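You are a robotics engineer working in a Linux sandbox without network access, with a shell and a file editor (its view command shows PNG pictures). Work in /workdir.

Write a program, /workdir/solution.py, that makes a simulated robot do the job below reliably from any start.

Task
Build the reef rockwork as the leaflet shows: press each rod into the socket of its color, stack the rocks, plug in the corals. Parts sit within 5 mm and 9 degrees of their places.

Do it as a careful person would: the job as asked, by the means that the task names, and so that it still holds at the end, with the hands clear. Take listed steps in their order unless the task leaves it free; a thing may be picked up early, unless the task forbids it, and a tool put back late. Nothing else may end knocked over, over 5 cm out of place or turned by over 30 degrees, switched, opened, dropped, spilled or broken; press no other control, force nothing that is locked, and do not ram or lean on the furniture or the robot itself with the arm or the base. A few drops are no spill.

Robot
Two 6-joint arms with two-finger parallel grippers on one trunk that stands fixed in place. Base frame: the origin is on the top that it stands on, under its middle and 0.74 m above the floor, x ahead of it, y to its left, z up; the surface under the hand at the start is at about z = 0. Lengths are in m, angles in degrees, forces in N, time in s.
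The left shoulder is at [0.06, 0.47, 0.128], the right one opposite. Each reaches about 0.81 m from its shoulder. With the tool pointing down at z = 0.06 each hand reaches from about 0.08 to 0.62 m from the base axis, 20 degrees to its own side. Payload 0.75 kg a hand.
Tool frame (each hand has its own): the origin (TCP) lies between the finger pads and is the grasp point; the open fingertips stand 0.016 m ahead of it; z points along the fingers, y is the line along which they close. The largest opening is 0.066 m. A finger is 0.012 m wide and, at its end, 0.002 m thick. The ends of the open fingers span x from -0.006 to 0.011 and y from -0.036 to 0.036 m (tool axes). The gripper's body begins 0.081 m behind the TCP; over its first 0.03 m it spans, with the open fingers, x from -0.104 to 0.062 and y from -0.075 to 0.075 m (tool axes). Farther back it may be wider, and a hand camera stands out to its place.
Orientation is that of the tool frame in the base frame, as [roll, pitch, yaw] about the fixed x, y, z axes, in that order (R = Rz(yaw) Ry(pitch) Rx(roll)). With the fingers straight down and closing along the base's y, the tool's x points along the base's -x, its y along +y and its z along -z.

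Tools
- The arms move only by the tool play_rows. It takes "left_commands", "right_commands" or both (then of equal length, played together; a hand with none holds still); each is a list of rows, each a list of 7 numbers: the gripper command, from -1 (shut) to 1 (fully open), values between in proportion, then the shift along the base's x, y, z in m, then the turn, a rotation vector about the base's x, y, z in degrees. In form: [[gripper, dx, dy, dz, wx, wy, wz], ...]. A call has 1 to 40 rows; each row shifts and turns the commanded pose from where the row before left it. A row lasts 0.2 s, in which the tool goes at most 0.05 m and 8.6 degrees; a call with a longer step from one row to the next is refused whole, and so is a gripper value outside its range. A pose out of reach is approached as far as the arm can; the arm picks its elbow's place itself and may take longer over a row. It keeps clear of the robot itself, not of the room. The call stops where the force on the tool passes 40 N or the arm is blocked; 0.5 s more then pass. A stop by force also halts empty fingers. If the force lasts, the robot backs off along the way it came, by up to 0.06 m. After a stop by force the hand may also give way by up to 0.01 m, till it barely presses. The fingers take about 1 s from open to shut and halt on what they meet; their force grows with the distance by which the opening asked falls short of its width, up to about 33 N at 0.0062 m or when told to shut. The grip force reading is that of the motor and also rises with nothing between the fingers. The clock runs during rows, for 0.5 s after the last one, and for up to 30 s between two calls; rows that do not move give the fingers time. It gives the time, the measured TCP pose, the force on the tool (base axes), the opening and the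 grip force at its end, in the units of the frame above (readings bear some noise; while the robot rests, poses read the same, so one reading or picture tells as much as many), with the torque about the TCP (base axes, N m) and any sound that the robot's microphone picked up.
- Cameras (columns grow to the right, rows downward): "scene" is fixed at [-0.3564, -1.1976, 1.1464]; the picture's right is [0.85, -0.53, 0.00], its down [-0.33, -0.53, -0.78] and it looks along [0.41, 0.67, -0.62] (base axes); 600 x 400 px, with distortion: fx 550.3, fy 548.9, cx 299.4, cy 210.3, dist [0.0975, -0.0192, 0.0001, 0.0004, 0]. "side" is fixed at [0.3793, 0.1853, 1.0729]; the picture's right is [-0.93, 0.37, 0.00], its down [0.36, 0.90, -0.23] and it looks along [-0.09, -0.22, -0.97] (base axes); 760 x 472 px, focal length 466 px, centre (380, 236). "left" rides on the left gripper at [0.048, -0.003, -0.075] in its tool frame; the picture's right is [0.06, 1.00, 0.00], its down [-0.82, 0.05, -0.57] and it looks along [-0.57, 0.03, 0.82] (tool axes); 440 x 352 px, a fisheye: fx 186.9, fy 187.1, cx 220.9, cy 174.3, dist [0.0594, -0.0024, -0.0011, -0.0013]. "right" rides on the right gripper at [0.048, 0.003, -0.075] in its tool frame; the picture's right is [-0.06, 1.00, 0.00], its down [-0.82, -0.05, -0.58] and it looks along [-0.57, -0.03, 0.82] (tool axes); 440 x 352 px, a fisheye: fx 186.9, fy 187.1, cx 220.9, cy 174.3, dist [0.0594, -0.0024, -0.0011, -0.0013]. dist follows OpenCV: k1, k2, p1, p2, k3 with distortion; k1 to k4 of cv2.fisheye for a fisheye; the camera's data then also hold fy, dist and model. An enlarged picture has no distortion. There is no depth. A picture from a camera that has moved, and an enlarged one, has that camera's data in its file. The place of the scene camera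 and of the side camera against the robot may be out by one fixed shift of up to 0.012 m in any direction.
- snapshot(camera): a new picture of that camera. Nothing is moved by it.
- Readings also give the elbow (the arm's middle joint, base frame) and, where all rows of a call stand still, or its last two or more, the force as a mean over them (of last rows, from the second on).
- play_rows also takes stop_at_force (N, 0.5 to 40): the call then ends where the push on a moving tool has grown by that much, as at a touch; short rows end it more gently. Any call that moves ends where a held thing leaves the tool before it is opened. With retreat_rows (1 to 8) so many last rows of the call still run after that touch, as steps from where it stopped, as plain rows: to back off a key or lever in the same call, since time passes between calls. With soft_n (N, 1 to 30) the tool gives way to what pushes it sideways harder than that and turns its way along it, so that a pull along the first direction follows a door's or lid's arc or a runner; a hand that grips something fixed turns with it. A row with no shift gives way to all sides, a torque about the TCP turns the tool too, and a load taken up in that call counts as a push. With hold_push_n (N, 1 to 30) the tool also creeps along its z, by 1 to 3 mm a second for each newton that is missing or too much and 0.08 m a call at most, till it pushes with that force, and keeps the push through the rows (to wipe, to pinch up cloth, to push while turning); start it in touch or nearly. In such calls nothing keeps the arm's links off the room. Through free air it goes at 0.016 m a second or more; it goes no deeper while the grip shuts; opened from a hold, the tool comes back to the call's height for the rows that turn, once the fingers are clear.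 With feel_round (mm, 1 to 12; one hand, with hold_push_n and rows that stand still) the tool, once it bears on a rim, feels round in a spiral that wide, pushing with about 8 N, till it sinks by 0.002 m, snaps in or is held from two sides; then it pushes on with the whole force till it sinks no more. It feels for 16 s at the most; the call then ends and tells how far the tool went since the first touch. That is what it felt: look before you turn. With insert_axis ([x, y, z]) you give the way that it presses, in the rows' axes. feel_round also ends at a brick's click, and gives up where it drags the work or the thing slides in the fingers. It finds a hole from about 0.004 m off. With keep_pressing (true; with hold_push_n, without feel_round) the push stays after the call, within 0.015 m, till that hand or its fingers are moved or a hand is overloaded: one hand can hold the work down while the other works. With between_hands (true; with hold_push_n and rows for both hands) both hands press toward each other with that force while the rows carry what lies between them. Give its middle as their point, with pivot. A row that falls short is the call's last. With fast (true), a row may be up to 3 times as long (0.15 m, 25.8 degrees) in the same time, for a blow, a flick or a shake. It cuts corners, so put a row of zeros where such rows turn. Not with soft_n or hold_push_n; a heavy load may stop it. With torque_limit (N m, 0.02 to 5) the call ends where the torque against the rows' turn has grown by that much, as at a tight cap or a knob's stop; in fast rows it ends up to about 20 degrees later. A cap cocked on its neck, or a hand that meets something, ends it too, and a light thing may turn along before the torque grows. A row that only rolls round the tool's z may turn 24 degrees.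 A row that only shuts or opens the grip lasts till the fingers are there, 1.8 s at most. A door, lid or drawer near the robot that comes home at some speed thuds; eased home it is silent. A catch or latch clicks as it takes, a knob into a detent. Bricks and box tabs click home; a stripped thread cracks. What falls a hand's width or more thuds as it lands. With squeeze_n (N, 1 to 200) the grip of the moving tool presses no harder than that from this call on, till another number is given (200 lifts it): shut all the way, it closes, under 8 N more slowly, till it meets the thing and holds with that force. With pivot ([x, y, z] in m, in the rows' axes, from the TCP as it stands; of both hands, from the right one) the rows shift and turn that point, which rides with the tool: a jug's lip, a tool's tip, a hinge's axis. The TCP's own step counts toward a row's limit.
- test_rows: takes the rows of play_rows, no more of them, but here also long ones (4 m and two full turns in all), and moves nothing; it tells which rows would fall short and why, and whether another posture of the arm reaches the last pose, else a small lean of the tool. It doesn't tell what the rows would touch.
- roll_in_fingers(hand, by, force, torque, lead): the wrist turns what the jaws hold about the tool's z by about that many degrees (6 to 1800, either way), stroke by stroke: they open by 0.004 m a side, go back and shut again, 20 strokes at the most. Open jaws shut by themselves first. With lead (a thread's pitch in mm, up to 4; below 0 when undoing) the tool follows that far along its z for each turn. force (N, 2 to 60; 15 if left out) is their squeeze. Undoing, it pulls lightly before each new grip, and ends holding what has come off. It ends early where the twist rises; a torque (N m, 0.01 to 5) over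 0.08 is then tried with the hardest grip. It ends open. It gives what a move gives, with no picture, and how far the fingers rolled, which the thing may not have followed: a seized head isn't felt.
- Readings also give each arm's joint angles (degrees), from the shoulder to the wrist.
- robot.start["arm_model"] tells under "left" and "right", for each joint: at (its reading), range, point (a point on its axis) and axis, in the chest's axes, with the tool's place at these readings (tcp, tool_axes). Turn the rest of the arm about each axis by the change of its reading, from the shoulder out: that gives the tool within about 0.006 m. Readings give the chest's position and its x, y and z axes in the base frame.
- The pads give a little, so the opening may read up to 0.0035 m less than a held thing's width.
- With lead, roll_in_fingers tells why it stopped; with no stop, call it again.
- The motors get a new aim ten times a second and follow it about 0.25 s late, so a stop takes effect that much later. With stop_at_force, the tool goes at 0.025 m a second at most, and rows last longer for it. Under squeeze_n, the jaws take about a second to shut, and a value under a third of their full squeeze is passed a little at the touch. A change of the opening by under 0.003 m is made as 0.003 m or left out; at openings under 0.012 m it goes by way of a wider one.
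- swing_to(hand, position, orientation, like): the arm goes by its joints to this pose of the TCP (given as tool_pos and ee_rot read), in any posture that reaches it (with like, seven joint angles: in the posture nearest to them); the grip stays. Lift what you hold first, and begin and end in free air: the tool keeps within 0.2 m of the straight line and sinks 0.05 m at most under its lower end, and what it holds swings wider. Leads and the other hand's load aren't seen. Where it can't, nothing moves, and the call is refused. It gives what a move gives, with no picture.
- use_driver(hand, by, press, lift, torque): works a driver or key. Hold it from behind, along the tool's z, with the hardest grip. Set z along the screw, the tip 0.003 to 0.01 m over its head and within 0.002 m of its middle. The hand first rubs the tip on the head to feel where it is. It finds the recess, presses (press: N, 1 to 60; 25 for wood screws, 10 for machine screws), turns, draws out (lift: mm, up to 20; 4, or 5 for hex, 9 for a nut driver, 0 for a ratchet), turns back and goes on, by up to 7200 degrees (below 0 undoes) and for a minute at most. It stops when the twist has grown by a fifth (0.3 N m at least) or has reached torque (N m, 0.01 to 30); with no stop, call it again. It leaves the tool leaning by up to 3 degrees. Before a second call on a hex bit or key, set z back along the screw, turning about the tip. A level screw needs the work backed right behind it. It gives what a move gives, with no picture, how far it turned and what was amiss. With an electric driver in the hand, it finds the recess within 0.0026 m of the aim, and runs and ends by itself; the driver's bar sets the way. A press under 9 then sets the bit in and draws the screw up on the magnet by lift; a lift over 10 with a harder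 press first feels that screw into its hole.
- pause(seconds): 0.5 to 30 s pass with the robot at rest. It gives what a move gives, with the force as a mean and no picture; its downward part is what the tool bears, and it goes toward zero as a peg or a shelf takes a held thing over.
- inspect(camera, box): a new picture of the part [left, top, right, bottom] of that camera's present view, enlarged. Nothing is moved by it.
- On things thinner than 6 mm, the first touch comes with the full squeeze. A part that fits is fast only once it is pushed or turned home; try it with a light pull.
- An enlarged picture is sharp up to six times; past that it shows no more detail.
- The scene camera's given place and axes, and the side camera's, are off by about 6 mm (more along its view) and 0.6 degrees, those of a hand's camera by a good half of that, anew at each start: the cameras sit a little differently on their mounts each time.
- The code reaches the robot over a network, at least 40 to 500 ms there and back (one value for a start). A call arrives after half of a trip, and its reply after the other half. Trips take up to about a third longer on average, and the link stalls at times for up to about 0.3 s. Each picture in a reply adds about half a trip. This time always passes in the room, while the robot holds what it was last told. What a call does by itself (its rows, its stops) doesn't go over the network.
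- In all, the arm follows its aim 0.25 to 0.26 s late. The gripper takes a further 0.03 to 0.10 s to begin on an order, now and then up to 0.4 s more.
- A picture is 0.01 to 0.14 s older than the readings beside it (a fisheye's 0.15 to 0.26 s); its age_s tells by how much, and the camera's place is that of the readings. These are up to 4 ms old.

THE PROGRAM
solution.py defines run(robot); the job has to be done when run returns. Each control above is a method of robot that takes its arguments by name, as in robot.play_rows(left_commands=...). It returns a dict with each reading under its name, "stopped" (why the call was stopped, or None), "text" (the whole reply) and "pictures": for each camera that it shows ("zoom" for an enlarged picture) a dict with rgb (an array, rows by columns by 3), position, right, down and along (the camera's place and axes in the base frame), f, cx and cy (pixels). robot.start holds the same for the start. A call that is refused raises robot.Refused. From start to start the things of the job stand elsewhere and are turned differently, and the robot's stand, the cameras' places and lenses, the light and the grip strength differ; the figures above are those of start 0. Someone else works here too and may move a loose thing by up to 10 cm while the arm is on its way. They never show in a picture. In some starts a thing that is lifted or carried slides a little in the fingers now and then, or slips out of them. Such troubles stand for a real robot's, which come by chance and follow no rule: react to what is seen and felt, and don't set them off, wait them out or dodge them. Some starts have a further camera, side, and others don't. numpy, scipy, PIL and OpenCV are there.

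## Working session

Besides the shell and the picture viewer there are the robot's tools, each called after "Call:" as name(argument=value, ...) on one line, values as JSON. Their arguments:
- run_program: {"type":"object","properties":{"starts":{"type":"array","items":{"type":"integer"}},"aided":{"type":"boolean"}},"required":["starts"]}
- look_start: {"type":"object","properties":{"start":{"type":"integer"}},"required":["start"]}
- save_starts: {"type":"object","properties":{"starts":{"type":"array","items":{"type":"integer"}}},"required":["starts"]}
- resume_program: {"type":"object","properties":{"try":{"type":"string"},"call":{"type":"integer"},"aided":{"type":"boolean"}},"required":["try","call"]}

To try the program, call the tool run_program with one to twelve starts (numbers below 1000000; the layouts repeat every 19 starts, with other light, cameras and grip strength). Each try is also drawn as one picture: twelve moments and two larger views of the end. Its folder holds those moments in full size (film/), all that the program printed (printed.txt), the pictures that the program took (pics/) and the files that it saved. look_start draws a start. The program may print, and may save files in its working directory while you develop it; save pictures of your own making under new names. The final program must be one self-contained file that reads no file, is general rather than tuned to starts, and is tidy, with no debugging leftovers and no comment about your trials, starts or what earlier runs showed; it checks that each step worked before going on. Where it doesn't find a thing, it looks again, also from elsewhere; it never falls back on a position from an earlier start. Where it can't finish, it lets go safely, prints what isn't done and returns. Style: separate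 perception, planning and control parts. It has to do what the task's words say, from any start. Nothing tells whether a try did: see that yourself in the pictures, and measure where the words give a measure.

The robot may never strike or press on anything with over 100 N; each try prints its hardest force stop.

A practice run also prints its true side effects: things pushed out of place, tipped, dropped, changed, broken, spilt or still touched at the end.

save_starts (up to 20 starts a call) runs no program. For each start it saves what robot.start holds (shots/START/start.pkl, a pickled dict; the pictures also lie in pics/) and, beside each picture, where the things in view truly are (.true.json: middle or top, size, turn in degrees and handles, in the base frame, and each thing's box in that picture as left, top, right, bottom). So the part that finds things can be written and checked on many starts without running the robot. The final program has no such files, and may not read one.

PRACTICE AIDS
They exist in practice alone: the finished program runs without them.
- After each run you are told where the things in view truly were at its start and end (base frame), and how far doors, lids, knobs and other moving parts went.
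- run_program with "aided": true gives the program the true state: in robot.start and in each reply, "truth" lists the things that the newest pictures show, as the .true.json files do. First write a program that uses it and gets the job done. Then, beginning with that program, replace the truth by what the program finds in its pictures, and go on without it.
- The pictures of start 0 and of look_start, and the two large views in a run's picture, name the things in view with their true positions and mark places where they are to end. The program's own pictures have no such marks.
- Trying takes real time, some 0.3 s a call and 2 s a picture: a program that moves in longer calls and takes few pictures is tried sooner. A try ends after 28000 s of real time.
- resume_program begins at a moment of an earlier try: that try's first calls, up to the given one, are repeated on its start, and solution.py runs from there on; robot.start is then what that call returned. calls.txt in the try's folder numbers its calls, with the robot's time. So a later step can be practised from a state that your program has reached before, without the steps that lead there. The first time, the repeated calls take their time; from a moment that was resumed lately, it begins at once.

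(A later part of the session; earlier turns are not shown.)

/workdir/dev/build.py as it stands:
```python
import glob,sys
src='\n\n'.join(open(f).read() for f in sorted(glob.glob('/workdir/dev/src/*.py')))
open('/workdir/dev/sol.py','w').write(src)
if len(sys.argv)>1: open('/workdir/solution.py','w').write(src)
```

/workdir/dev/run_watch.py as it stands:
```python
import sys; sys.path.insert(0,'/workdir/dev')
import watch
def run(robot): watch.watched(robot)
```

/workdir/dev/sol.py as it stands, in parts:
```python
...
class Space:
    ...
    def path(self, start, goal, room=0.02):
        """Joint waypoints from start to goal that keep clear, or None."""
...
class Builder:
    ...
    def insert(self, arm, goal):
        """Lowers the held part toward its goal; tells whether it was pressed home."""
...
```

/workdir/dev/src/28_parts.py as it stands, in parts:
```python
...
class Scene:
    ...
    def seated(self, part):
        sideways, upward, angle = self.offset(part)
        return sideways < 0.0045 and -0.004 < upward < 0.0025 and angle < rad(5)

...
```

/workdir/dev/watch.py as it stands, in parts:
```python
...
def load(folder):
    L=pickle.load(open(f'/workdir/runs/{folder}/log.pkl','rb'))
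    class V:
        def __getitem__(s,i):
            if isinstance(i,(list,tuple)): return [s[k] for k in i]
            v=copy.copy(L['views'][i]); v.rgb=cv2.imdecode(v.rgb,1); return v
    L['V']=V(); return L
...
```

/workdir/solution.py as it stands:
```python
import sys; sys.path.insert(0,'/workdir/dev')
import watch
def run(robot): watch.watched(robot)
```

```bash
cd /workdir && sed -i 's/-0.004 < upward < 0.0025 and/-0.004 < upward < (0.003 if isinstance(part, Rock) else 0.002) and/' dev/src/28_parts.py && python3 dev/build.py && cd dev && (python3 tplan.py 0 1 2 3 4 5 6 7 8 9 > /tmp/p1.txt 2>&1 & python3 tplan.py 10 11 12 13 14 15 16 17 18 > /tmp/p2.txt 2>&1; wait; cat /tmp/p1.txt /tmp/p2.txt)
```

```text
0 8 ora:L-20 yel:L-20 gre:L-20 whi:R-20 bei:R0 pur:R-20 lon:L-10r pin:L-20 gre:L0 tea:R-20 ora:R-20 gre:R-68
1 8 ora:L-20 yel:L-20 gre:L-10 whi:L-20r bei:R12 pur:R0 lon:L0 pin:L0 gre:L12 tea:R-45 ora:L-20 gre:R-10
2 8 ora:L-20 yel:L-20 gre:L-38 whi:R-20 bei:R-10(4) pur:R0 lon:L-10 pin:L0 gre:R-20 tea:R-20 ora!!NONE gre:R-30
3 8 ora:L-20 yel:L-20 gre:L-10 whi:R-20 bei:R0 pur:R-20 lon:L0 pin:L-20 gre:L-10 tea:R-20 ora:R-10 gre:R-20
4 8 ora:L-20 yel:R-20 gre:L-20 whi:R-20 bei:R0 pur:R0 lon:L0 pin:L0 gre:L-30 tea:R-20 ora:R-20 gre:R-20
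5 8 ora:L-20 yel:L-20 gre:L-20 whi:R-20 bei:R0 pur:R0 lon:L0 pin:L0 gre:L-30 tea:R-20 ora:R-20 gre:R-20
6 11 ora:L-20 yel:L-20 gre:L-10 whi:L-10r bei:R0[0.23,-0.02]:L0 pur:R0[0.23,-0.02]:L0 lon:L0 pin:L0 gre:L0 tea:R-30 ora:R-20 gre:R-30
7 7 ora:L-20 yel:L-20 gre:L-10 whi:R25 bei:R-20 pur:R-30r lon:L0 pin:L0r gre:L0 tea:R-20 ora:L-20 gre:R-38
8 7 ora:L-20 yel:L-20 gre:L-10 whi:L-30 bei:R-10 pur:R0 lon:L0 pin:L0 gre:L0 tea:R-38 ora:R-20 gre:R-20
9 8 ora:L-20 yel:L-20 gre:L-10 whi:R-20 bei:R0 pur:R0 lon:L-10 pin:L-40r gre:L0 tea:R-20 ora:R-20 gre:R-10
10 8 ora:L-20 yel:L-20 gre:L-10 whi:L-10r bei:R0 pur:R0 lon:L0 pin:L-20 gre:L-10 tea:R-38 ora:R-10 gre:L-20
11 8 ora:L-20 yel:L-20 gre:L-10 whi:L-20 bei:R-10 pur:R0 lon:L0 pin:L0 gre:L-10 tea:R-45 ora:R-20 gre:R-10
12 8 ora:L-20 yel:L-20 gre:L-20 whi:R-30 bei:R0 pur:R0 lon:L0 pin:L0 gre:L-10 tea:R-38 ora:R-20 gre:L-20
13 8 ora:L-20 yel:L-20 gre:L-20 whi:R-20 bei:L0 pur:R0 lon:L0 pin:L0 gre:L-20 tea:R-30 ora:R-20 gre:R-20
14 8 ora:L-20 yel:L-20 gre:L-38 whi:L-20 bei:R0 pur:R0 lon:L0 pin:L0 gre:R-10 tea:R-20 ora:R-20 gre:R-20
15 9 ora:L-20 yel:L-20 gre:L-10 whi:R0[0.31,0.00]:L-20 bei:R0 pur:R0 lon:L0 pin:L0 gre:L0 tea:R-38 ora:L-20 gre:R-20
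16 11 ora:L-20 yel:L-20 gre:L-10 whi:L-20r bei:R0[0.23,-0.02]:L0 pur:R0[0.23,-0.02]:L0 lon:L0 pin:L0 gre:L0 tea:R-52 ora:L-20 gre:L-20
17 8 ora:L-20 yel:L-10 gre:L-10 whi:R12r bei:R-10 pur:R-30 lon:L0 pin:L0 gre:L0 tea:R-20 ora:L-20 gre:R-38
18 8 ora:L-20 yel:L-20 gre:L-10 whi:R-30 bei:R0 pur:R0 lon:L0 pin:L0 gre:L0 tea:R-30 ora:R-20 gre:R-20
```

```bash
cd /workdir && cp dev/run_watch.py solution.py
```

```text
(no output)
```

Call:
run_program(starts=[1009,1013,1024,1022], aided=true)

```text
start 1009: the program ran to its end; ended at 735 s after 352 calls; force stops 0; side effects: none; picture: runs/023_start1009/film.png
truly, at the start (base frame, m): rock base plate middle [0.21, -0.106, 0.009], turned -94.0 degrees; white rock middle [0.012, -0.143, 0.021], turned -85.0 degrees; beige rock middle [0.085, -0.332, 0.021], turned 15.0 degrees; purple rock middle [0.374, -0.478, 0.025], turned -82.0 degrees; pink rock middle [0.438, 0.255, 0.016], turned -69.0 degrees; grey rock middle [0.318, 0.11, 0.018], turned -129.0 degrees; long arch rock middle [0.233, 0.162, 0.015], turned -90.0 degrees; teal staghorn coral middle [0.208, -0.572, 0.028], turned -154.0 degrees; orange polyp coral middle [0.198, -0.32, 0.014], turned 49.0 degrees; green brain coral middle [0.373, -0.069, 0.022], turned -9.0 degrees; orange rod middle [0.105, 0.204, 0.06], turned -114.0 degrees; yellow rod middle [0.083, 0.154, 0.044], turned -114.0 degrees; green rod middle [0.128, 0.255, 0.051], turned -114.0 degrees; leaflet middle [0.514, -0.17, 0.133], turned -88.0 degrees; rod holder middle [0.105, 0.204, 0.014], turned -114.0 degrees; frag holder middle [0.263, -0.39, 0.014], turned -69.0 degrees
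truly, at the end (base frame, m): rock base plate middle [0.21, -0.106, 0.009], turned -94.0 degrees; white rock middle [0.216, -0.013, 0.039], turned -93.0 degrees; beige rock middle [0.085, -0.332, 0.021], turned 15.0 degrees; purple rock middle [0.374, -0.478, 0.025], turned -82.0 degrees; pink rock middle [0.438, 0.255, 0.016], turned -69.0 degrees; grey rock middle [0.318, 0.11, 0.018], turned -129.0 degrees; long arch rock middle [0.233, 0.162, 0.015], turned -90.0 degrees; teal staghorn coral middle [0.208, -0.572, 0.028], turned -154.0 degrees; orange polyp coral middle [0.198, -0.32, 0.014], turned 49.0 degrees; green brain coral middle [0.373, -0.069, 0.022], turned -9.0 degrees; orange rod middle [0.218, -0.011, 0.056], turned -120.0 degrees; yellow rod middle [0.209, -0.121, 0.04], turned -125.0 degrees; green rod middle [0.202, -0.211, 0.047], turned 0.0 degrees; frag holder middle [0.263, -0.39, 0.014], turned -69.0 degrees
259 beige rock: the right arm was stopped: out of reach
265 beige rock: the right arm was stopped: out of reach
273 beige rock: the right arm was stopped: out of reach
281 beige rock: the right arm was stopped: out of reach
289 beige rock: the right arm was stopped: out of reach
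297 beige rock: the right arm was stopped: out of reach
305 beige rock: the right arm was stopped: out of reach
313 beige rock: the right arm was stopped: out of reach
321 beige rock: the right arm was stopped: out of reach
329 beige rock: the right arm was stopped: out of reach
337 beige rock: the right arm was stopped: out of reach
345 beige rock: the right arm was stopped: out of reach
348 Stopped: the beige rock could not be put in
352 Not done: beige rock, purple rock, long arch rock, pink rock, grey rock, teal staghorn coral, orange polyp coral, green brain coral.
calls 352 real 794 cpu 83

start 1013: the program ran to its end; ended at 755 s after 404 calls; force stops 0; side effects: none; picture: runs/023_start1013/film.png
truly, at the start (base frame, m): rock base plate middle [0.276, 0.09, 0.009], turned 160.0 degrees; white rock middle [0.166, -0.141, 0.021], turned -14.0 degrees; beige rock middle [0.207, -0.378, 0.021], turned -89.0 degrees; purple rock middle [0.226, -0.464, 0.025], turned -172.0 degrees; pink rock middle [0.402, 0.264, 0.016], turned -136.0 degrees; grey rock middle [0.405, 0.425, 0.018], turned 105.0 degrees; long arch rock middle [0.289, 0.405, 0.015], turned -90.0 degrees; teal staghorn coral middle [0.438, -0.106, 0.028], turned -163.0 degrees; orange polyp coral middle [0.415, -0.23, 0.019], turned 161.0 degrees; green brain coral middle [0.123, -0.343, 0.022], turned -112.0 degrees; orange rod middle [0.178, 0.31, 0.06], turned -120.0 degrees; yellow rod middle [0.15, 0.263, 0.044], turned -120.0 degrees; green rod middle [0.205, 0.358, 0.051], turned -120.0 degrees; frag holder middle [0.35, -0.253, 0.014], turned -119.0 degrees; rod holder middle [0.178, 0.31, 0.014], turned -120.0 degrees; leaflet middle [0.621, 0.018,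 0.133], turned -100.0 degrees
truly, at the end (base frame, m): rock base plate middle [0.274, 0.095, 0.009], turned 161.0 degrees; white rock middle [0.362, 0.065, 0.039], turned 159.0 degrees; beige rock middle [0.207, -0.378, 0.021], turned -89.0 degrees; purple rock middle [0.226, -0.464, 0.025], turned -172.0 degrees; pink rock middle [0.402, 0.264, 0.016], turned -136.0 degrees; grey rock middle [0.405, 0.425, 0.018], turned 105.0 degrees; long arch rock middle [0.289, 0.405, 0.015], turned -90.0 degrees; teal staghorn coral middle [0.438, -0.106, 0.028], turned -163.0 degrees; orange polyp coral middle [0.415, -0.23, 0.019], turned 161.0 degrees; green brain coral middle [0.123, -0.343, 0.022], turned -112.0 degrees; orange rod middle [0.363, 0.064, 0.056], turned -119.0 degrees; yellow rod middle [0.259, 0.1, 0.04], turned -110.0 degrees; green rod middle [0.174, 0.129, 0.047], turned -142.0 degrees; rod holder middle [0.179, 0.311, 0.014], turned -121.0 degrees; frag holder middle [0.35, -0.253, 0.014], turned -119.0 degrees
199 white rock: the fingers met something
256 beige rock: the fingers met something
268 beige rock: the fingers met something
281 beige rock: the fingers met something
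295 beige rock: the fingers met something
307 beige rock: the fingers met something
319 beige rock: the fingers met something
332 beige rock: the fingers met something
345 beige rock: the fingers met something
358 beige rock: the fingers met something
371 beige rock: the fingers met something
383 beige rock: the fingers met something
397 beige rock: the fingers met something
400 Stopped: the beige rock could not be put in
404 Not done: beige rock, purple rock, long arch rock, pink rock, grey rock, teal staghorn coral, orange polyp coral, green brain coral.
calls 404 real 836 cpu 118

start 1024: the program ran to its end; ended at 1234 s after 766 calls; force stops 1, the hardest at 41 N; side effects: none; picture: runs/023_start1024/film.png
truly, at the start (base frame, m): rock base plate middle [0.195, 0.068, 0.009], turned 75.0 degrees; white rock middle [0.069, -0.201, 0.021], turned -95.0 degrees; beige rock middle [0.434, -0.306, 0.021], turned -8.0 degrees; purple rock middle [0.371, -0.418, 0.025], turned -31.0 degrees; pink rock middle [0.408, 0.244, 0.016], turned -173.0 degrees; grey rock middle [0.04, 0.252, 0.018], turned -37.0 degrees; long arch rock middle [0.353, 0.457, 0.015], turned 111.0 degrees; teal staghorn coral middle [0.409, -0.065, 0.028], turned 172.0 degrees; orange polyp coral middle [0.352, 0.057, 0.019], turned 44.0 degrees; green brain coral middle [0.25, -0.242, 0.032], turned -80.0 degrees; orange rod middle [0.228, 0.403, 0.06], turned -100.0 degrees; yellow rod middle [0.219, 0.349, 0.044], turned -100.0 degrees; green rod middle [0.237, 0.457, 0.051], turned -100.0 degrees; frag holder middle [0.23, -0.207, 0.014], turned -103.0 degrees; rod holder middle [0.228, 0.403, 0.014], turned -100.0 degrees; leaflet middle [0.578, 0.031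, 0.133], turned -90.0 degrees
truly, at the end (base frame, m): rock base plate middle [0.195, 0.068, 0.009], turned 75.0 degrees; white rock middle [0.171, -0.025, 0.039], turned 78.0 degrees; beige rock middle [0.199, 0.084, 0.039], turned 76.0 degrees; purple rock middle [0.22, 0.168, 0.043], turned 75.0 degrees; pink rock middle [0.171, -0.022, 0.106], turned 77.0 degrees; grey rock middle [0.22, 0.17, 0.086], turned 76.0 degrees; long arch rock middle [0.185, 0.03, 0.075], turned -105.0 degrees; teal staghorn coral middle [0.171, -0.023, 0.135], turned -157.0 degrees; orange polyp coral middle [0.199, 0.084, 0.094], turned 27.0 degrees; green brain coral middle [0.221, 0.171, 0.111], turned -180.0 degrees; orange rod middle [0.17, -0.024, 0.056], turned -152.0 degrees; yellow rod middle [0.198, 0.082, 0.04], turned -136.0 degrees; green rod middle [0.221, 0.169, 0.047], turned -78.0 degrees; rod holder middle [0.23, 0.406, 0.014], turned -100.0 degrees; frag holder middle [0.23, -0.207, 0.014], turned -103.0 degrees
245 green rod: it slipped out of the fingers
413 purple rock: it has moved
766 The rockwork is built.
calls 766 real 1783 cpu 108

start 1022: the program ran to its end; ended at 1539 s after 886 calls; force stops 0; side effects: none; picture: runs/023_start1022/film.png
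truly, at the start (base frame, m): rock base plate middle [0.162, 0.079, 0.009], turned -81.0 degrees; white rock middle [0.449, -0.271, 0.021], turned 67.0 degrees; beige rock middle [0.053, -0.234, 0.021], turned 176.0 degrees; purple rock middle [0.221, -0.342, 0.025], turned 81.0 degrees; pink rock middle [0.482, 0.316, 0.016], turned -176.0 degrees; grey rock middle [0.022, 0.202, 0.018], turned -161.0 degrees; long arch rock middle [0.286, 0.328, 0.015], turned -89.0 degrees; teal staghorn coral middle [0.256, -0.25, 0.028], turned -79.0 degrees; orange polyp coral middle [0.348, 0.127, 0.019], turned 139.0 degrees; green brain coral middle [0.364, -0.097, 0.022], turned -176.0 degrees; orange rod middle [0.21, 0.375, 0.06], turned -88.0 degrees; yellow rod middle [0.212, 0.32, 0.044], turned -88.0 degrees; green rod middle [0.208, 0.43, 0.051], turned -88.0 degrees; frag holder middle [0.343, -0.196, 0.014], turned -93.0 degrees; leaflet middle [0.567, 0.037, 0.133], turned -101.0 degrees; rod holder middle [0.21, 0.375, 0.014], turned -88.0 degrees
truly, at the end (base frame, m): rock base plate middle [0.161, 0.081, 0.009], turned -81.0 degrees; white rock middle [0.146, 0.175, 0.039], turned -83.0 degrees; beige rock middle [0.163, 0.064, 0.039], turned -80.0 degrees; purple rock middle [0.178, -0.022, 0.043], turned -81.0 degrees; pink rock middle [0.148, 0.174, 0.106], turned -79.0 degrees; grey rock middle [0.178, -0.02, 0.086], turned -82.0 degrees; long arch rock middle [0.155, 0.121, 0.075], turned -80.0 degrees; teal staghorn coral middle [0.147, 0.175, 0.135], turned -170.0 degrees; orange polyp coral middle [0.165, 0.067, 0.094], turned 138.0 degrees; green brain coral middle [0.364, -0.097, 0.022], turned -176.0 degrees; yellow rod middle [0.164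, 0.067, 0.04], turned -111.0 degrees; rod holder middle [0.205, 0.373, 0.014], turned -89.0 degrees; frag holder middle [0.343, -0.196, 0.014], turned -93.0 degrees
394 pink rock: it has moved
401 pink rock: no arm can take it
559 orange polyp coral: it is not where it was put
568 orange polyp coral: it is not where it was
603 orange polyp coral: it is not where it was
636 orange polyp coral: it is not where it was
669 orange polyp coral: it is not where it was
701 orange polyp coral: it is not where it was
735 orange polyp coral: it is not where it was
768 orange polyp coral: it is not where it was
804 orange polyp coral: it has moved
812 orange polyp coral: it is not where it was
845 orange polyp coral: it is not where it was
879 orange polyp coral: it has moved
882 Stopped: the orange polyp coral could not be put in
886 Not done: orange polyp coral, green brain coral.
calls 886 real 1895 cpu 164
```

```bash
cd /workdir; sed -n '/== beige/,$p' runs/023_start1009/trace.txt | head -24 | cut -c1-300; echo; sed -n '/== white/,$p' runs/023_start1013/trace.txt | head -50 | cut -c1-300
```

```text
 254  529 == beige rock real 613
 254  529  carry right pitch 10 roll 0  0s
 258  540  track beige rock a0.94 s1.00 n276 d [ 0.4  1.8 -0.1] err [ 6.4  2.7 -0.1] tilt 1/0 yaw 1 [73, 74]
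 258  540  track plate a1.00 s0.01 n11 d [0.1 3.8 0. ] err [7.5 5.4 0. ] tilt 0/0 yaw -0 [73, 74]
 258  540  track holder a0.00 s0.00 n0 d [0. 0. 0.]  [73, 74]
 258  540  track orange polyp coral a0.00 s0.00 n0 d [0. 0. 0.] err [4.9 1.1 0.1] tilt 93/99 [73, 74]
 258  540  carry right pitch 10 roll 0  0s
 259  543 PRINT beige rock: the right arm was stopped: out of reach
 262  549 == beige rock real 630
 262  549  carry right pitch 10 roll 0  0s
 265  554 PRINT beige rock: the right arm was stopped: out of reach
 268  560 == beige rock real 638
 268  560  carry right pitch 10 roll 0  0s
 272  567  track beige rock a0.92 s1.00 n276 d [-0.2  0.2 -0.5] err [ 6.2  3.  -0.5] tilt 0/0 yaw 1 [76, 77]
 272  567  track plate a0.00 s0.00 n0 d [0. 0. 0.] err [7.3 1.6 0. ] tilt 0/0 yaw 0 [76, 77]
 272  567  track orange polyp coral a0.91 s0.14 n23 d [0.4 2.7 0.4] err [6.  4.6 0. ] tilt 94/99 [76, 77]
 272  567  carry right pitch 10 roll 0  0s
 273  570 PRINT beige rock: the right arm was stopped: out of reach
 276  576 == beige rock real 653
 276  576  carry right pitch 10 roll 0  0s
 280  582  track beige rock a0.87 s1.00 n276 d [ 0.3 -0.3 -0.4] err [ 6.5  2.7 -0.4] tilt 1/0 yaw 0 [78, 79]
 280  582  track plate a0.86 s0.06 n65 d [-1.3  5.   0. ] err [6.  6.7 0. ] tilt 0/0 yaw 0 [78, 79]
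 280  582  track holder a0.95 s0.10 n21 d [2.2 0.  0. ]  [78, 79]
 280  582  track orange polyp coral a0.89 s0.53 n92 d [1.6 0.  1.8] err [7.4 2.2 0.1] tilt 98/99 [78, 79]

 187  360 == white rock real 461
 187  360  carry left pitch 10 roll -8  0s
 192  368  track white rock a0.74 s1.00 n276 d [-1.6  0.4 -1.7] err [-7.3  0.  -1.7] tilt 0/0 yaw -0 [59, 60]
 192  368  carry left pitch 10 roll -8  0s
 194  371  close a0.96 s1.00 n138 d [-0.6  0.3 -0.1] err [-7.7  0.3 -1.9] tilt 1/0 yaw -0 61
 198  379  settle [-1.2  0.3  1. ]
 199  381 PRINT white rock: the fingers met something
 202  386 == white rock real 482
 202  386  carry left pitch 10 roll -8  0s
 206  394  track white rock a0.93 s1.00 n276 d [-0.1 -0.5 -1.9] err [-7.7 -0.2 -1.9] tilt 1/0 yaw -0 [62, 63]
 206  394  carry left pitch 10 roll -8  0s
 208  397  close a0.93 s1.00 n138 d [-0.2  0.4  0.3] err [-7.8  0.2 -1.6] tilt 1/0 yaw -0 64
 212  404  settle [-0.6  0.7 -3. ]
 217  411  held a0.86 s0.78 n107 gap 55.9 d [-0.   1.1 -0.1] [ 0.3  0.1 -0.1] err [-7.2  0.5 -1.3] tilt 1/0 yaw -0 65
 221  422  plate a0.99 s0.20 n196 err [-4.3 -0.9  0. ] tilt 0/0 yaw -1 [66, 67]
 221  422  built orange rod a0.98 s0.80 n128 d [ 0.2 -0.1 -0. ] err [-4.6 -2.1 -0. ] tilt 0/0 [66, 67]
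 223  424  held a0.91 s0.78 n108 gap 55.9 d [ 0.2  1.2 -0.3] [ 0.2  0.1 -0.1] err [-4.7 -4.  -1.5] tilt 0/2 yaw 0 68
 227  432  settle [ 1.1 -0.2 -1.1]
 240  448  down [ 1.1 -0.2 90.9] 0:0(-0.3 0.9 87.1) 0:-1(-0.7 1.5 83.6) 0:-0(-1.7 1.6 79.6) 0:0(-1.3 1.9 65.0) 0:-0(-1.6 2.1 51.3) 0:0(-1.4 2.0 40.7) 0:2(-1.8 2.0 30.4) 0:1(-1.4 1.8 20.9) 0:1(-1.4 2.1 13.4) 0:1(-1.5 2.0 7.8) 0:2(-1.5 2.0 7.5) 5:-4(-2.0 3.2 11.2) 0:-4(-2.7 6.7 11.1)
 241  448  held a0.81 s0.78 n108 gap 55.9 d [ 0.   1.1 -0.2] [ 0.6 -0.5 -0.1] err [-4.4 -3.7 -1.1] tilt 1/1 yaw -0 69
 242  450 ** moved white rock [0.362, 0.066, 0.051] 159.0 1 -> [0.362, 0.065, 0.039] 159.0 0
 246  454  built white rock a0.84 s1.00 n276 d [ -2.3   5.8 -11.3] err [-4.  -3.4 -0.2] tilt 1/0 yaw -0 [70, 71]
 246  454  plate a0.86 s0.43 n437 err [-5.  -2.2  0. ] tilt 0/0 yaw -1 [70, 71]
 246  454  check True 0.8 -0.2 1.7 TRUE [ 2.  -0.3 -0. ] t0 y-2
 246  454 == beige rock real 550
 246  454  carry right pitch -0 roll 0 STOP [230. -25.] 2s
 251  471  track beige rock a0.97 s1.00 n276 d [-0.2 -0.  -0.9] err [-5.9 -0.9 -0.9] tilt 0/0 yaw -0 [72, 73]
 251  471  track holder a0.85 s0.15 n33 d [-0.9  1.  -0.4]  [72, 73]
 251  471  track purple rock a0.97 s0.72 n199 d [-0.3  0.9 -0.7] err [-7.6 -0.7 -0.7] tilt 1/0 yaw -0 [72, 73]
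 251  471  track green brain coral a0.75 s0.25 n36 d [-2.4 -0.9 -0.7] err [-8.4 -2.1 -1.2] tilt 0/0 [72, 73]
 251  471  carry right pitch -0 roll 0 STOP [230. -25.] 2s
 253  476  close a0.96 s1.00 n138 d [0.3 0.1 0.4] err [-5.7 -0.7 -0.5] tilt 0/0 yaw 0 74
 255  480  settle [-0.3 -0.6  0.1]
 256  481 PRINT beige rock: the fingers met something
 259  486 == beige rock real 577
 259  486  carry right pitch -0 roll 0 STOP [230. -25.] 2s
 263  495  track beige rock a0.97 s1.00 n276 d [ 0.2 -0.2 -0.5] err [-5.6 -1.  -0.5] tilt 1/0 yaw -1 [75, 76]
 263  495  track holder a0.95 s0.26 n57 d [ 6.9 -2.2 -1.1]  [75, 76]
 263  495  track purple rock a0.94 s0.53 n146 d [ 0.2  0.6 -0.2] err [-7.4 -0.1 -0.2] tilt 1/0 yaw -0 [75, 76]
 263  495  track green brain coral a0.59 s0.28 n41 d [-4.7 -0.3  1.9] err [-10.9  -1.4   1.4] tilt 0/0 [75, 76]
 263  495  carry right pitch -0 roll 0 STOP [230. -25.] 2s
 265  500  close a0.99 s1.00 n138 d [0.1 0.2 0.4] err [-5.5 -0.7 -0.1] tilt 1/0 yaw 0 77
 267  504  settle [-0.5  0.4 -1.1]
 268  505 PRINT beige rock: the fingers met something
 271  510 == beige rock real 600
 271  510  carry right pitch -0 roll 0 STOP [230. -25.] 2s
 275  517  track beige rock a0.97 s0.97 n268 d [-0.2 -0.2 -0.7] err [-5.7 -0.9 -0.7] tilt 1/0 yaw -1 [78, 79]
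 275  517  track holder a0.84 s0.25 n55 d [ 1.1  1.3 -0.7]  [78, 79]
 275  517  track purple rock a0.98 s0.64 n176 d [ 0.4  0.1 -0.4] err [-7.2 -0.6 -0.4] tilt 1/0 yaw -0 [78, 79]
 275  517  track green brain coral a0.85 s0.57 n82 d [-2.1 -1.5  3.4] err [-8.1 -2.7  2.9] tilt 0/0 [78, 79]
```

```bash
cd /workdir && sed -n 100,160p dev/src/20_geometry.py; cat > /tmp/c.py <<'E'
import sys; sys.path.insert(0,'/workdir/dev')
from watch import *
L=load(sys.argv[1]); lo,hi=int(sys.argv[2]),int(sys.argv[3])
for n,kw,o in L['calls']:
    if lo<=n<=hi:
        side=[k for k in kw if k.endswith('commands')][0].split('_')[0]; rows=np.array(kw[side+'_commands'])
        print(n,side,len(rows),'sum',rows[:,1:4].sum(0)*1e3,rows[:,4:].sum(0),'g %.2f'%rows[-1,0],'pos',np.array(o[side+'_tool_pos'])*1e3,'q',np.array(o[side+'_joint angles']),'F',o[side+'_ft_force'],'gap',o[side+'_finger_gap'],o['stopped'])
        t=[l for l in o['text'].split('\n') if l.strip() and not l.startswith(('left_','right_','chest','time_s','stops so far'))]
        if t: print('    ',t)
E
python3 /tmp/c.py 023_start1009 255 265; echo;  python3 /tmp/c.py 023_start1013 252 257; python3 /tmp/c.py 023_start1013 196 199;python3 /tmp/c.py 023_start1013 235 240
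```

```text
class Kinematics:
    """Closed-form model of one arm.

    Its joint vector holds the waist's heading, the angles of the upper arm from the vertical
    and of the forearm from the upper arm, the forearm's roll, and the wrist's pitch and roll.
    """

    def __init__(self, model, chest):
        points = np.array(model["point"]) + chest
        self.shoulder = points[1]
        self.upper = norm(points[3] - points[1])
        self.fore = norm(points[5] - points[3])
        self.hand = norm(np.array(model["tcp"]) + chest - points[5])
        arm = points[3] - points[1]
        crank = np.arctan2(norm(arm[:2]), arm[2])
        crank *= np.sign(arm[:2] @ (points[5] - points[1])[:2])
        crank -= rad(model["at"][1])
        limits = rad(np.delete(np.array(model["range"], float), 2, axis=0))
        limits += np.array([0.0, crank, -crank, 0.0, 0.0, 0.0])[:, None]
        self.stops = limits.T
        self.low, self.high = limits[:, 0] + rad(4), limits[:, 1] - rad(4)
        # Keep away from the stretched elbow and from the wrist's singular posture.
        self.low[2], self.low[4] = rad(16), rad(14)
        self.low[3], self.high[3] = rad(-115), rad(115)

    def links(self, q):
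        """Elbow, wrist and tool pose."""
        q = np.asarray(q)
        waist = about(2, q[..., 0])
        forearm = waist @ about(1, q[..., 1] + q[..., 2])
        elbow = self.shoulder + self.upper * (waist @ about(1, q[..., 1]))[..., 2]
        wrist = elbow + self.fore * forearm[..., 2]
        tool = forearm @ about(2, q[..., 3]) @ about(1, q[..., 4]) @ about(2, q[..., 5])
        return elbow, wrist, pose(wrist + self.hand * tool[..., 2], tool)

    def forward(self, q):
        return self.links(q)[2]

    def solve(self, tool):
        """Joints for tool pose(s); a pose out of reach gives a stretched elbow."""
        reach = tool[..., :3, 3] - self.hand * tool[..., :3, 2] - self.shoulder
        waist = heading_of(reach)
        cosine = (norm(reach) ** 2 - self.upper ** 2 - self.fore ** 2) / (2 * self.upper * self.fore)
        elbow = np.arccos(np.clip(cosine, -1.0, 1.0))
        upper = np.arctan2(norm(reach[..., :2]), reach[..., 2]) - np.arctan2(
            self.fore * np.sin(elbow), self.upper + self.fore * np.cos(elbow))
        rest = np.swapaxes(about(2, waist) @ about(1, upper + elbow), -1, -2) @ tool[..., :3, :3]
        return np.stack([waist, upper, elbow,
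                         np.arctan2(rest[..., 1, 2], rest[..., 0, 2]),
                         np.arccos(np.clip(rest[..., 2, 2], -1.0, 1.0)),
                         np.arctan2(rest[..., 2, 1], -rest[..., 2, 0])], axis=-1)

    def slack(self, q):
        """How far the nearest joint is from its limit."""
        return np.minimum(q - self.low, self.high - q).min(axis=-1)

    def jacobian(self, q):
        here = self.forward(q)
        return np.array([difference(here, moved) for moved in self.forward(q + 1e-5 * np.eye(6))]).T / 1e-5
255 right 24 sum [-194.3 -249.    -0.2] [-16.1   5.6 119. ] g 1.00 pos [  36.4 -280.9  114.5] q [  85.2  -15.1    0.   131.4   11.4   82.3 -137.4] F [0.3, 1.1, 1.1] gap 0.0655 None
     ["right joints allow a turn about the tool's z of: [310.0, -30.0]"]
257 right 4 sum [ 72.7 -42.6  -2.3] [ -1.1  -6.1 -16. ] g 1.00 pos [ 106.9 -323.5  110.6] q [  66.5  -21.1    0.   136.8    4.5   83.2 -138. ] F [0.6, 2.2, 0.5] gap 0.0655 None
     ["right joints allow a turn about the tool's z of: [310.0, -30.0]"]
259 right 3 sum [-12.6 -16.5 -37.5] [ 8.9 -5.1 -6.3] g 1.00 pos [  99.7 -335.6   86.8] q [  66.7  -27.4    0.   145.2    4.9   74.1 -134.4] F [0.7, 2.0, 0.5] gap 0.0655 None
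     ["right hand out of reach, approached as far as the arm can: row 2 (row 2: the arm would meet the robot's body; short by 0.015 m and 4.0 degrees)", "right joints allow a turn about the tool's z of: [0.0, -40.0]"]
260 left 5 sum [0. 0. 0.] [0. 0. 0.] g 0.09 pos [326.4 522.7 312.4] q [ -8.1  -9.6   0.   84.9  -4.7 112.7   3.7] F [-1.5, 0.5, -0.4] gap 0.0355 None
     ["left joints allow a turn about the tool's z of: [170.0, -170.0]"]
261 right 5 sum [0. 0. 0.] [0. 0. 0.] g 1.00 pos [  99.5 -336.    86.5] q [  66.7  -27.4    0.   145.3    4.9   74.  -134.4] F [0.7, 1.5, 0.2] gap 0.0655 None
     ["right joints allow a turn about the tool's z of: [0.0, -40.0]"]
262 right 6 sum [ 3.1  2.6 52.8] [ 0.5 -0.5 -1.2] g 1.00 pos [ 100.7 -336.2  135.4] q [  66.4  -32.2    0.   138.3    4.6   85.4 -132.5] F [0.6, -0.1, -2.4] gap 0.0655 None
     ["right joints allow a turn about the tool's z of: [300.0, -40.0]"]
263 right 4 sum [-53.4  78.4 -26.4] [-9.5 -4.9 -5.8] g 1.00 pos [  50.1 -258.7  111.3] q [  88.4  -10.8    0.   127.1    4.6   81.3 -103.8] F [0.9, -3.0, -0.5] gap 0.0655 None
     ["right joints allow a turn about the tool's z of: [270.0, -70.0]"]
265 right 5 sum [ 61.1 -87.1 -16.4] [14.1  4.5  3.8] g 1.00 pos [ 108.7 -338.5   98.1] q [  61.4  -32.4    0.   145.6    6.    74.6 -136.5] F [0.8, 1.9, 1.3] gap 0.0655 None
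     ["right hand out of reach, approached as far as the arm can: row 4 (row 4: the arm would meet the robot's body; short by 0.003 m and 0.0 degrees)", "right joints allow a turn about the tool's z of: [10.0, -30.0]"]

252 right 7 sum [-74.3  21.8 -20.5] [16.9  0.5  3.3] g 1.00 pos [ 208.1 -374.5   78.8] q [ 32.8 -29.8   0.  147.6   0.   59.9 122.1] F [0.0, -0.9, 2.8] gap 0.066 None
     ["right joints allow a turn about the tool's z of: [50.0, -290.0]"]
254 right 2 sum [2.2 1.7 0.8] [ 0.2 -0.5  1. ] g 1.00 pos [ 208.7 -374.    77.9] q [ 32.9 -29.7   0.  147.6   0.   59.6 121.6] F [0.6, -0.4, 1.9] gap 0.066 None
     ["right joints allow a turn about the tool's z of: [50.0, -290.0]"]
255 right 6 sum [-4.7 -2.8 -5. ] [-0.3  0.7  0.1] g 1.00 pos [ 205.9 -375.7   74.9] q [ 33.  -30.    0.  148.5   0.   59.1 121.9] F [0.0, -1.0, 1.8] gap 0.066 None
     ["right joints allow a turn about the tool's z of: [50.0, -290.0]"]
256 right 6 sum [ -1.2  -1.6 -44.8] [-0.1  0.1 -0. ] g 1.00 pos [ 205.  -375.8   57.2] q [ 33.  -27.4   0.  150.8   0.   54.4 121.4] F [0.9, -0.4, 2.1] gap 0.066 None
     ["right hand out of reach, approached as far as the arm can: row 3 (row 3: the arm would meet the robot's body; short by 0.009 m and 0.0 degrees)", "right joints allow a turn about the tool's z of: [50.0, 0.0]"]
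257 left 5 sum [0. 0. 0.] [0. 0. 0.] g 1.00 pos [307.8 511.  296.3] q [-12.1 -13.3   0.   91.9   3.6 110.7  -0.3] F [2.3, 0.1, 0.2] gap 0.066 None
     ["left joints allow a turn about the tool's z of: [170.0, -170.0]"]
196 left 6 sum [ 0.2 -1.2  1.2] [-0.3 -0.2 -0.2] g 1.00 pos [ 166.9 -136.4   67.7] q [81.1 55.   0.  32.5 -3.3 82.1 68. ] F [1.5, -9.9, -0.4] gap 0.0656 None
     ["left joints allow a turn about the tool's z of: [240.0, -100.0]"]
197 left 6 sum [-0.4 -1.   4.8] [-0.4 -0.2  0.3] g 1.00 pos [ 164.8 -138.4   72.8] q [81.4 55.1  0.  31.5 -3.7 82.5 68.8] F [0.7, -7.1, 0.4] gap 0.0656 None
     ["left joints allow a turn about the tool's z of: [240.0, -100.0]"]
198 left 6 sum [1.  0.1 1. ] [-0.1  0.  -0.1] g 1.00 pos [ 165.2 -138.    75.5] q [81.4 55.1  0.  30.9 -3.7 83.2 68.4] F [0.8, -2.8, -1.3] gap 0.0656 None
     ["left joints allow a turn about the tool's z of: [240.0, -100.0]"]
199 left 7 sum [  1.9  -0.8 -58.7] [ 1.1 -0.   0.5] g 1.00 pos [ 166.4 -136.6   24.6] q [81.2 55.4  0.  40.1 -3.8 74.1 69.3] F [0.2, 2.6, -0.7] gap 0.0656 None
     ["left joints allow a turn about the tool's z of: [240.0, -100.0]"]
235 left 3 sum [ -0.1   0.1 -10.2] [ 0.  -0.   0.1] g -1.00 pos [360.7  61.7  70.8] q [  53.3   43.4    0.    54.     0.9   94.2 -147. ] F [3.1, -4.5, 0.6] gap 0.0559 None
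     ["left joints allow a turn about the tool's z of: [20.0, -320.0]"]
236 left 3 sum [-0.1  0.1 -9.4] [ 0.  -0.   0.1] g -1.00 pos [360.6  62.   63.3] q [  53.3   43.5    0.    55.2    0.8   92.7 -147. ] F [3.4, -3.6, 1.0] gap 0.0559 None
     ["left joints allow a turn about the tool's z of: [20.0, -320.0]"]
237 left 2 sum [-0.   0.1 -5.8] [ 0. -0.  0.] g -1.00 pos [360.5  61.9  57.7] q [  53.3   43.7    0.    55.9    0.8   91.7 -147. ] F [2.4, -3.4, 1.0] gap 0.0559 None
     ["left joints allow a turn about the tool's z of: [20.0, -320.0]"]
238 left 2 sum [-0.  0. -0.] [0. 0. 0.] g -1.00 pos [360.5  61.9  57.4] q [  53.3   43.8    0.    55.9    0.8   91.7 -147. ] F [3.0, -3.1, 2.3] gap 0.0559 None
     ["left joints allow a turn about the tool's z of: [20.0, -320.0]"]
239 left 3 sum [ 1.6 -2.3 13. ] [-0.8 -0.6 -0. ] g -1.00 pos [360.1  62.9  61.1] q [  53.3   43.8    0.    55.2    0.8   92.9 -147. ] F [-2.8, 4.5, -3.7] gap 0.0559 None
     ["left joints allow a turn about the tool's z of: [20.0, -320.0]"]
240 left 3 sum [-3.7  5.3  7.9] [-0.6 -0.7 -0. ] g -1.00 pos [358.9  66.5  60.9] q [  53.3   42.3    0.    57.9    0.4   91.  -147. ] F [8.6, -10.1, -3.5] gap 0.0559 None
     ["left joints allow a turn about the tool's z of: [20.0, -320.0]"]
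```

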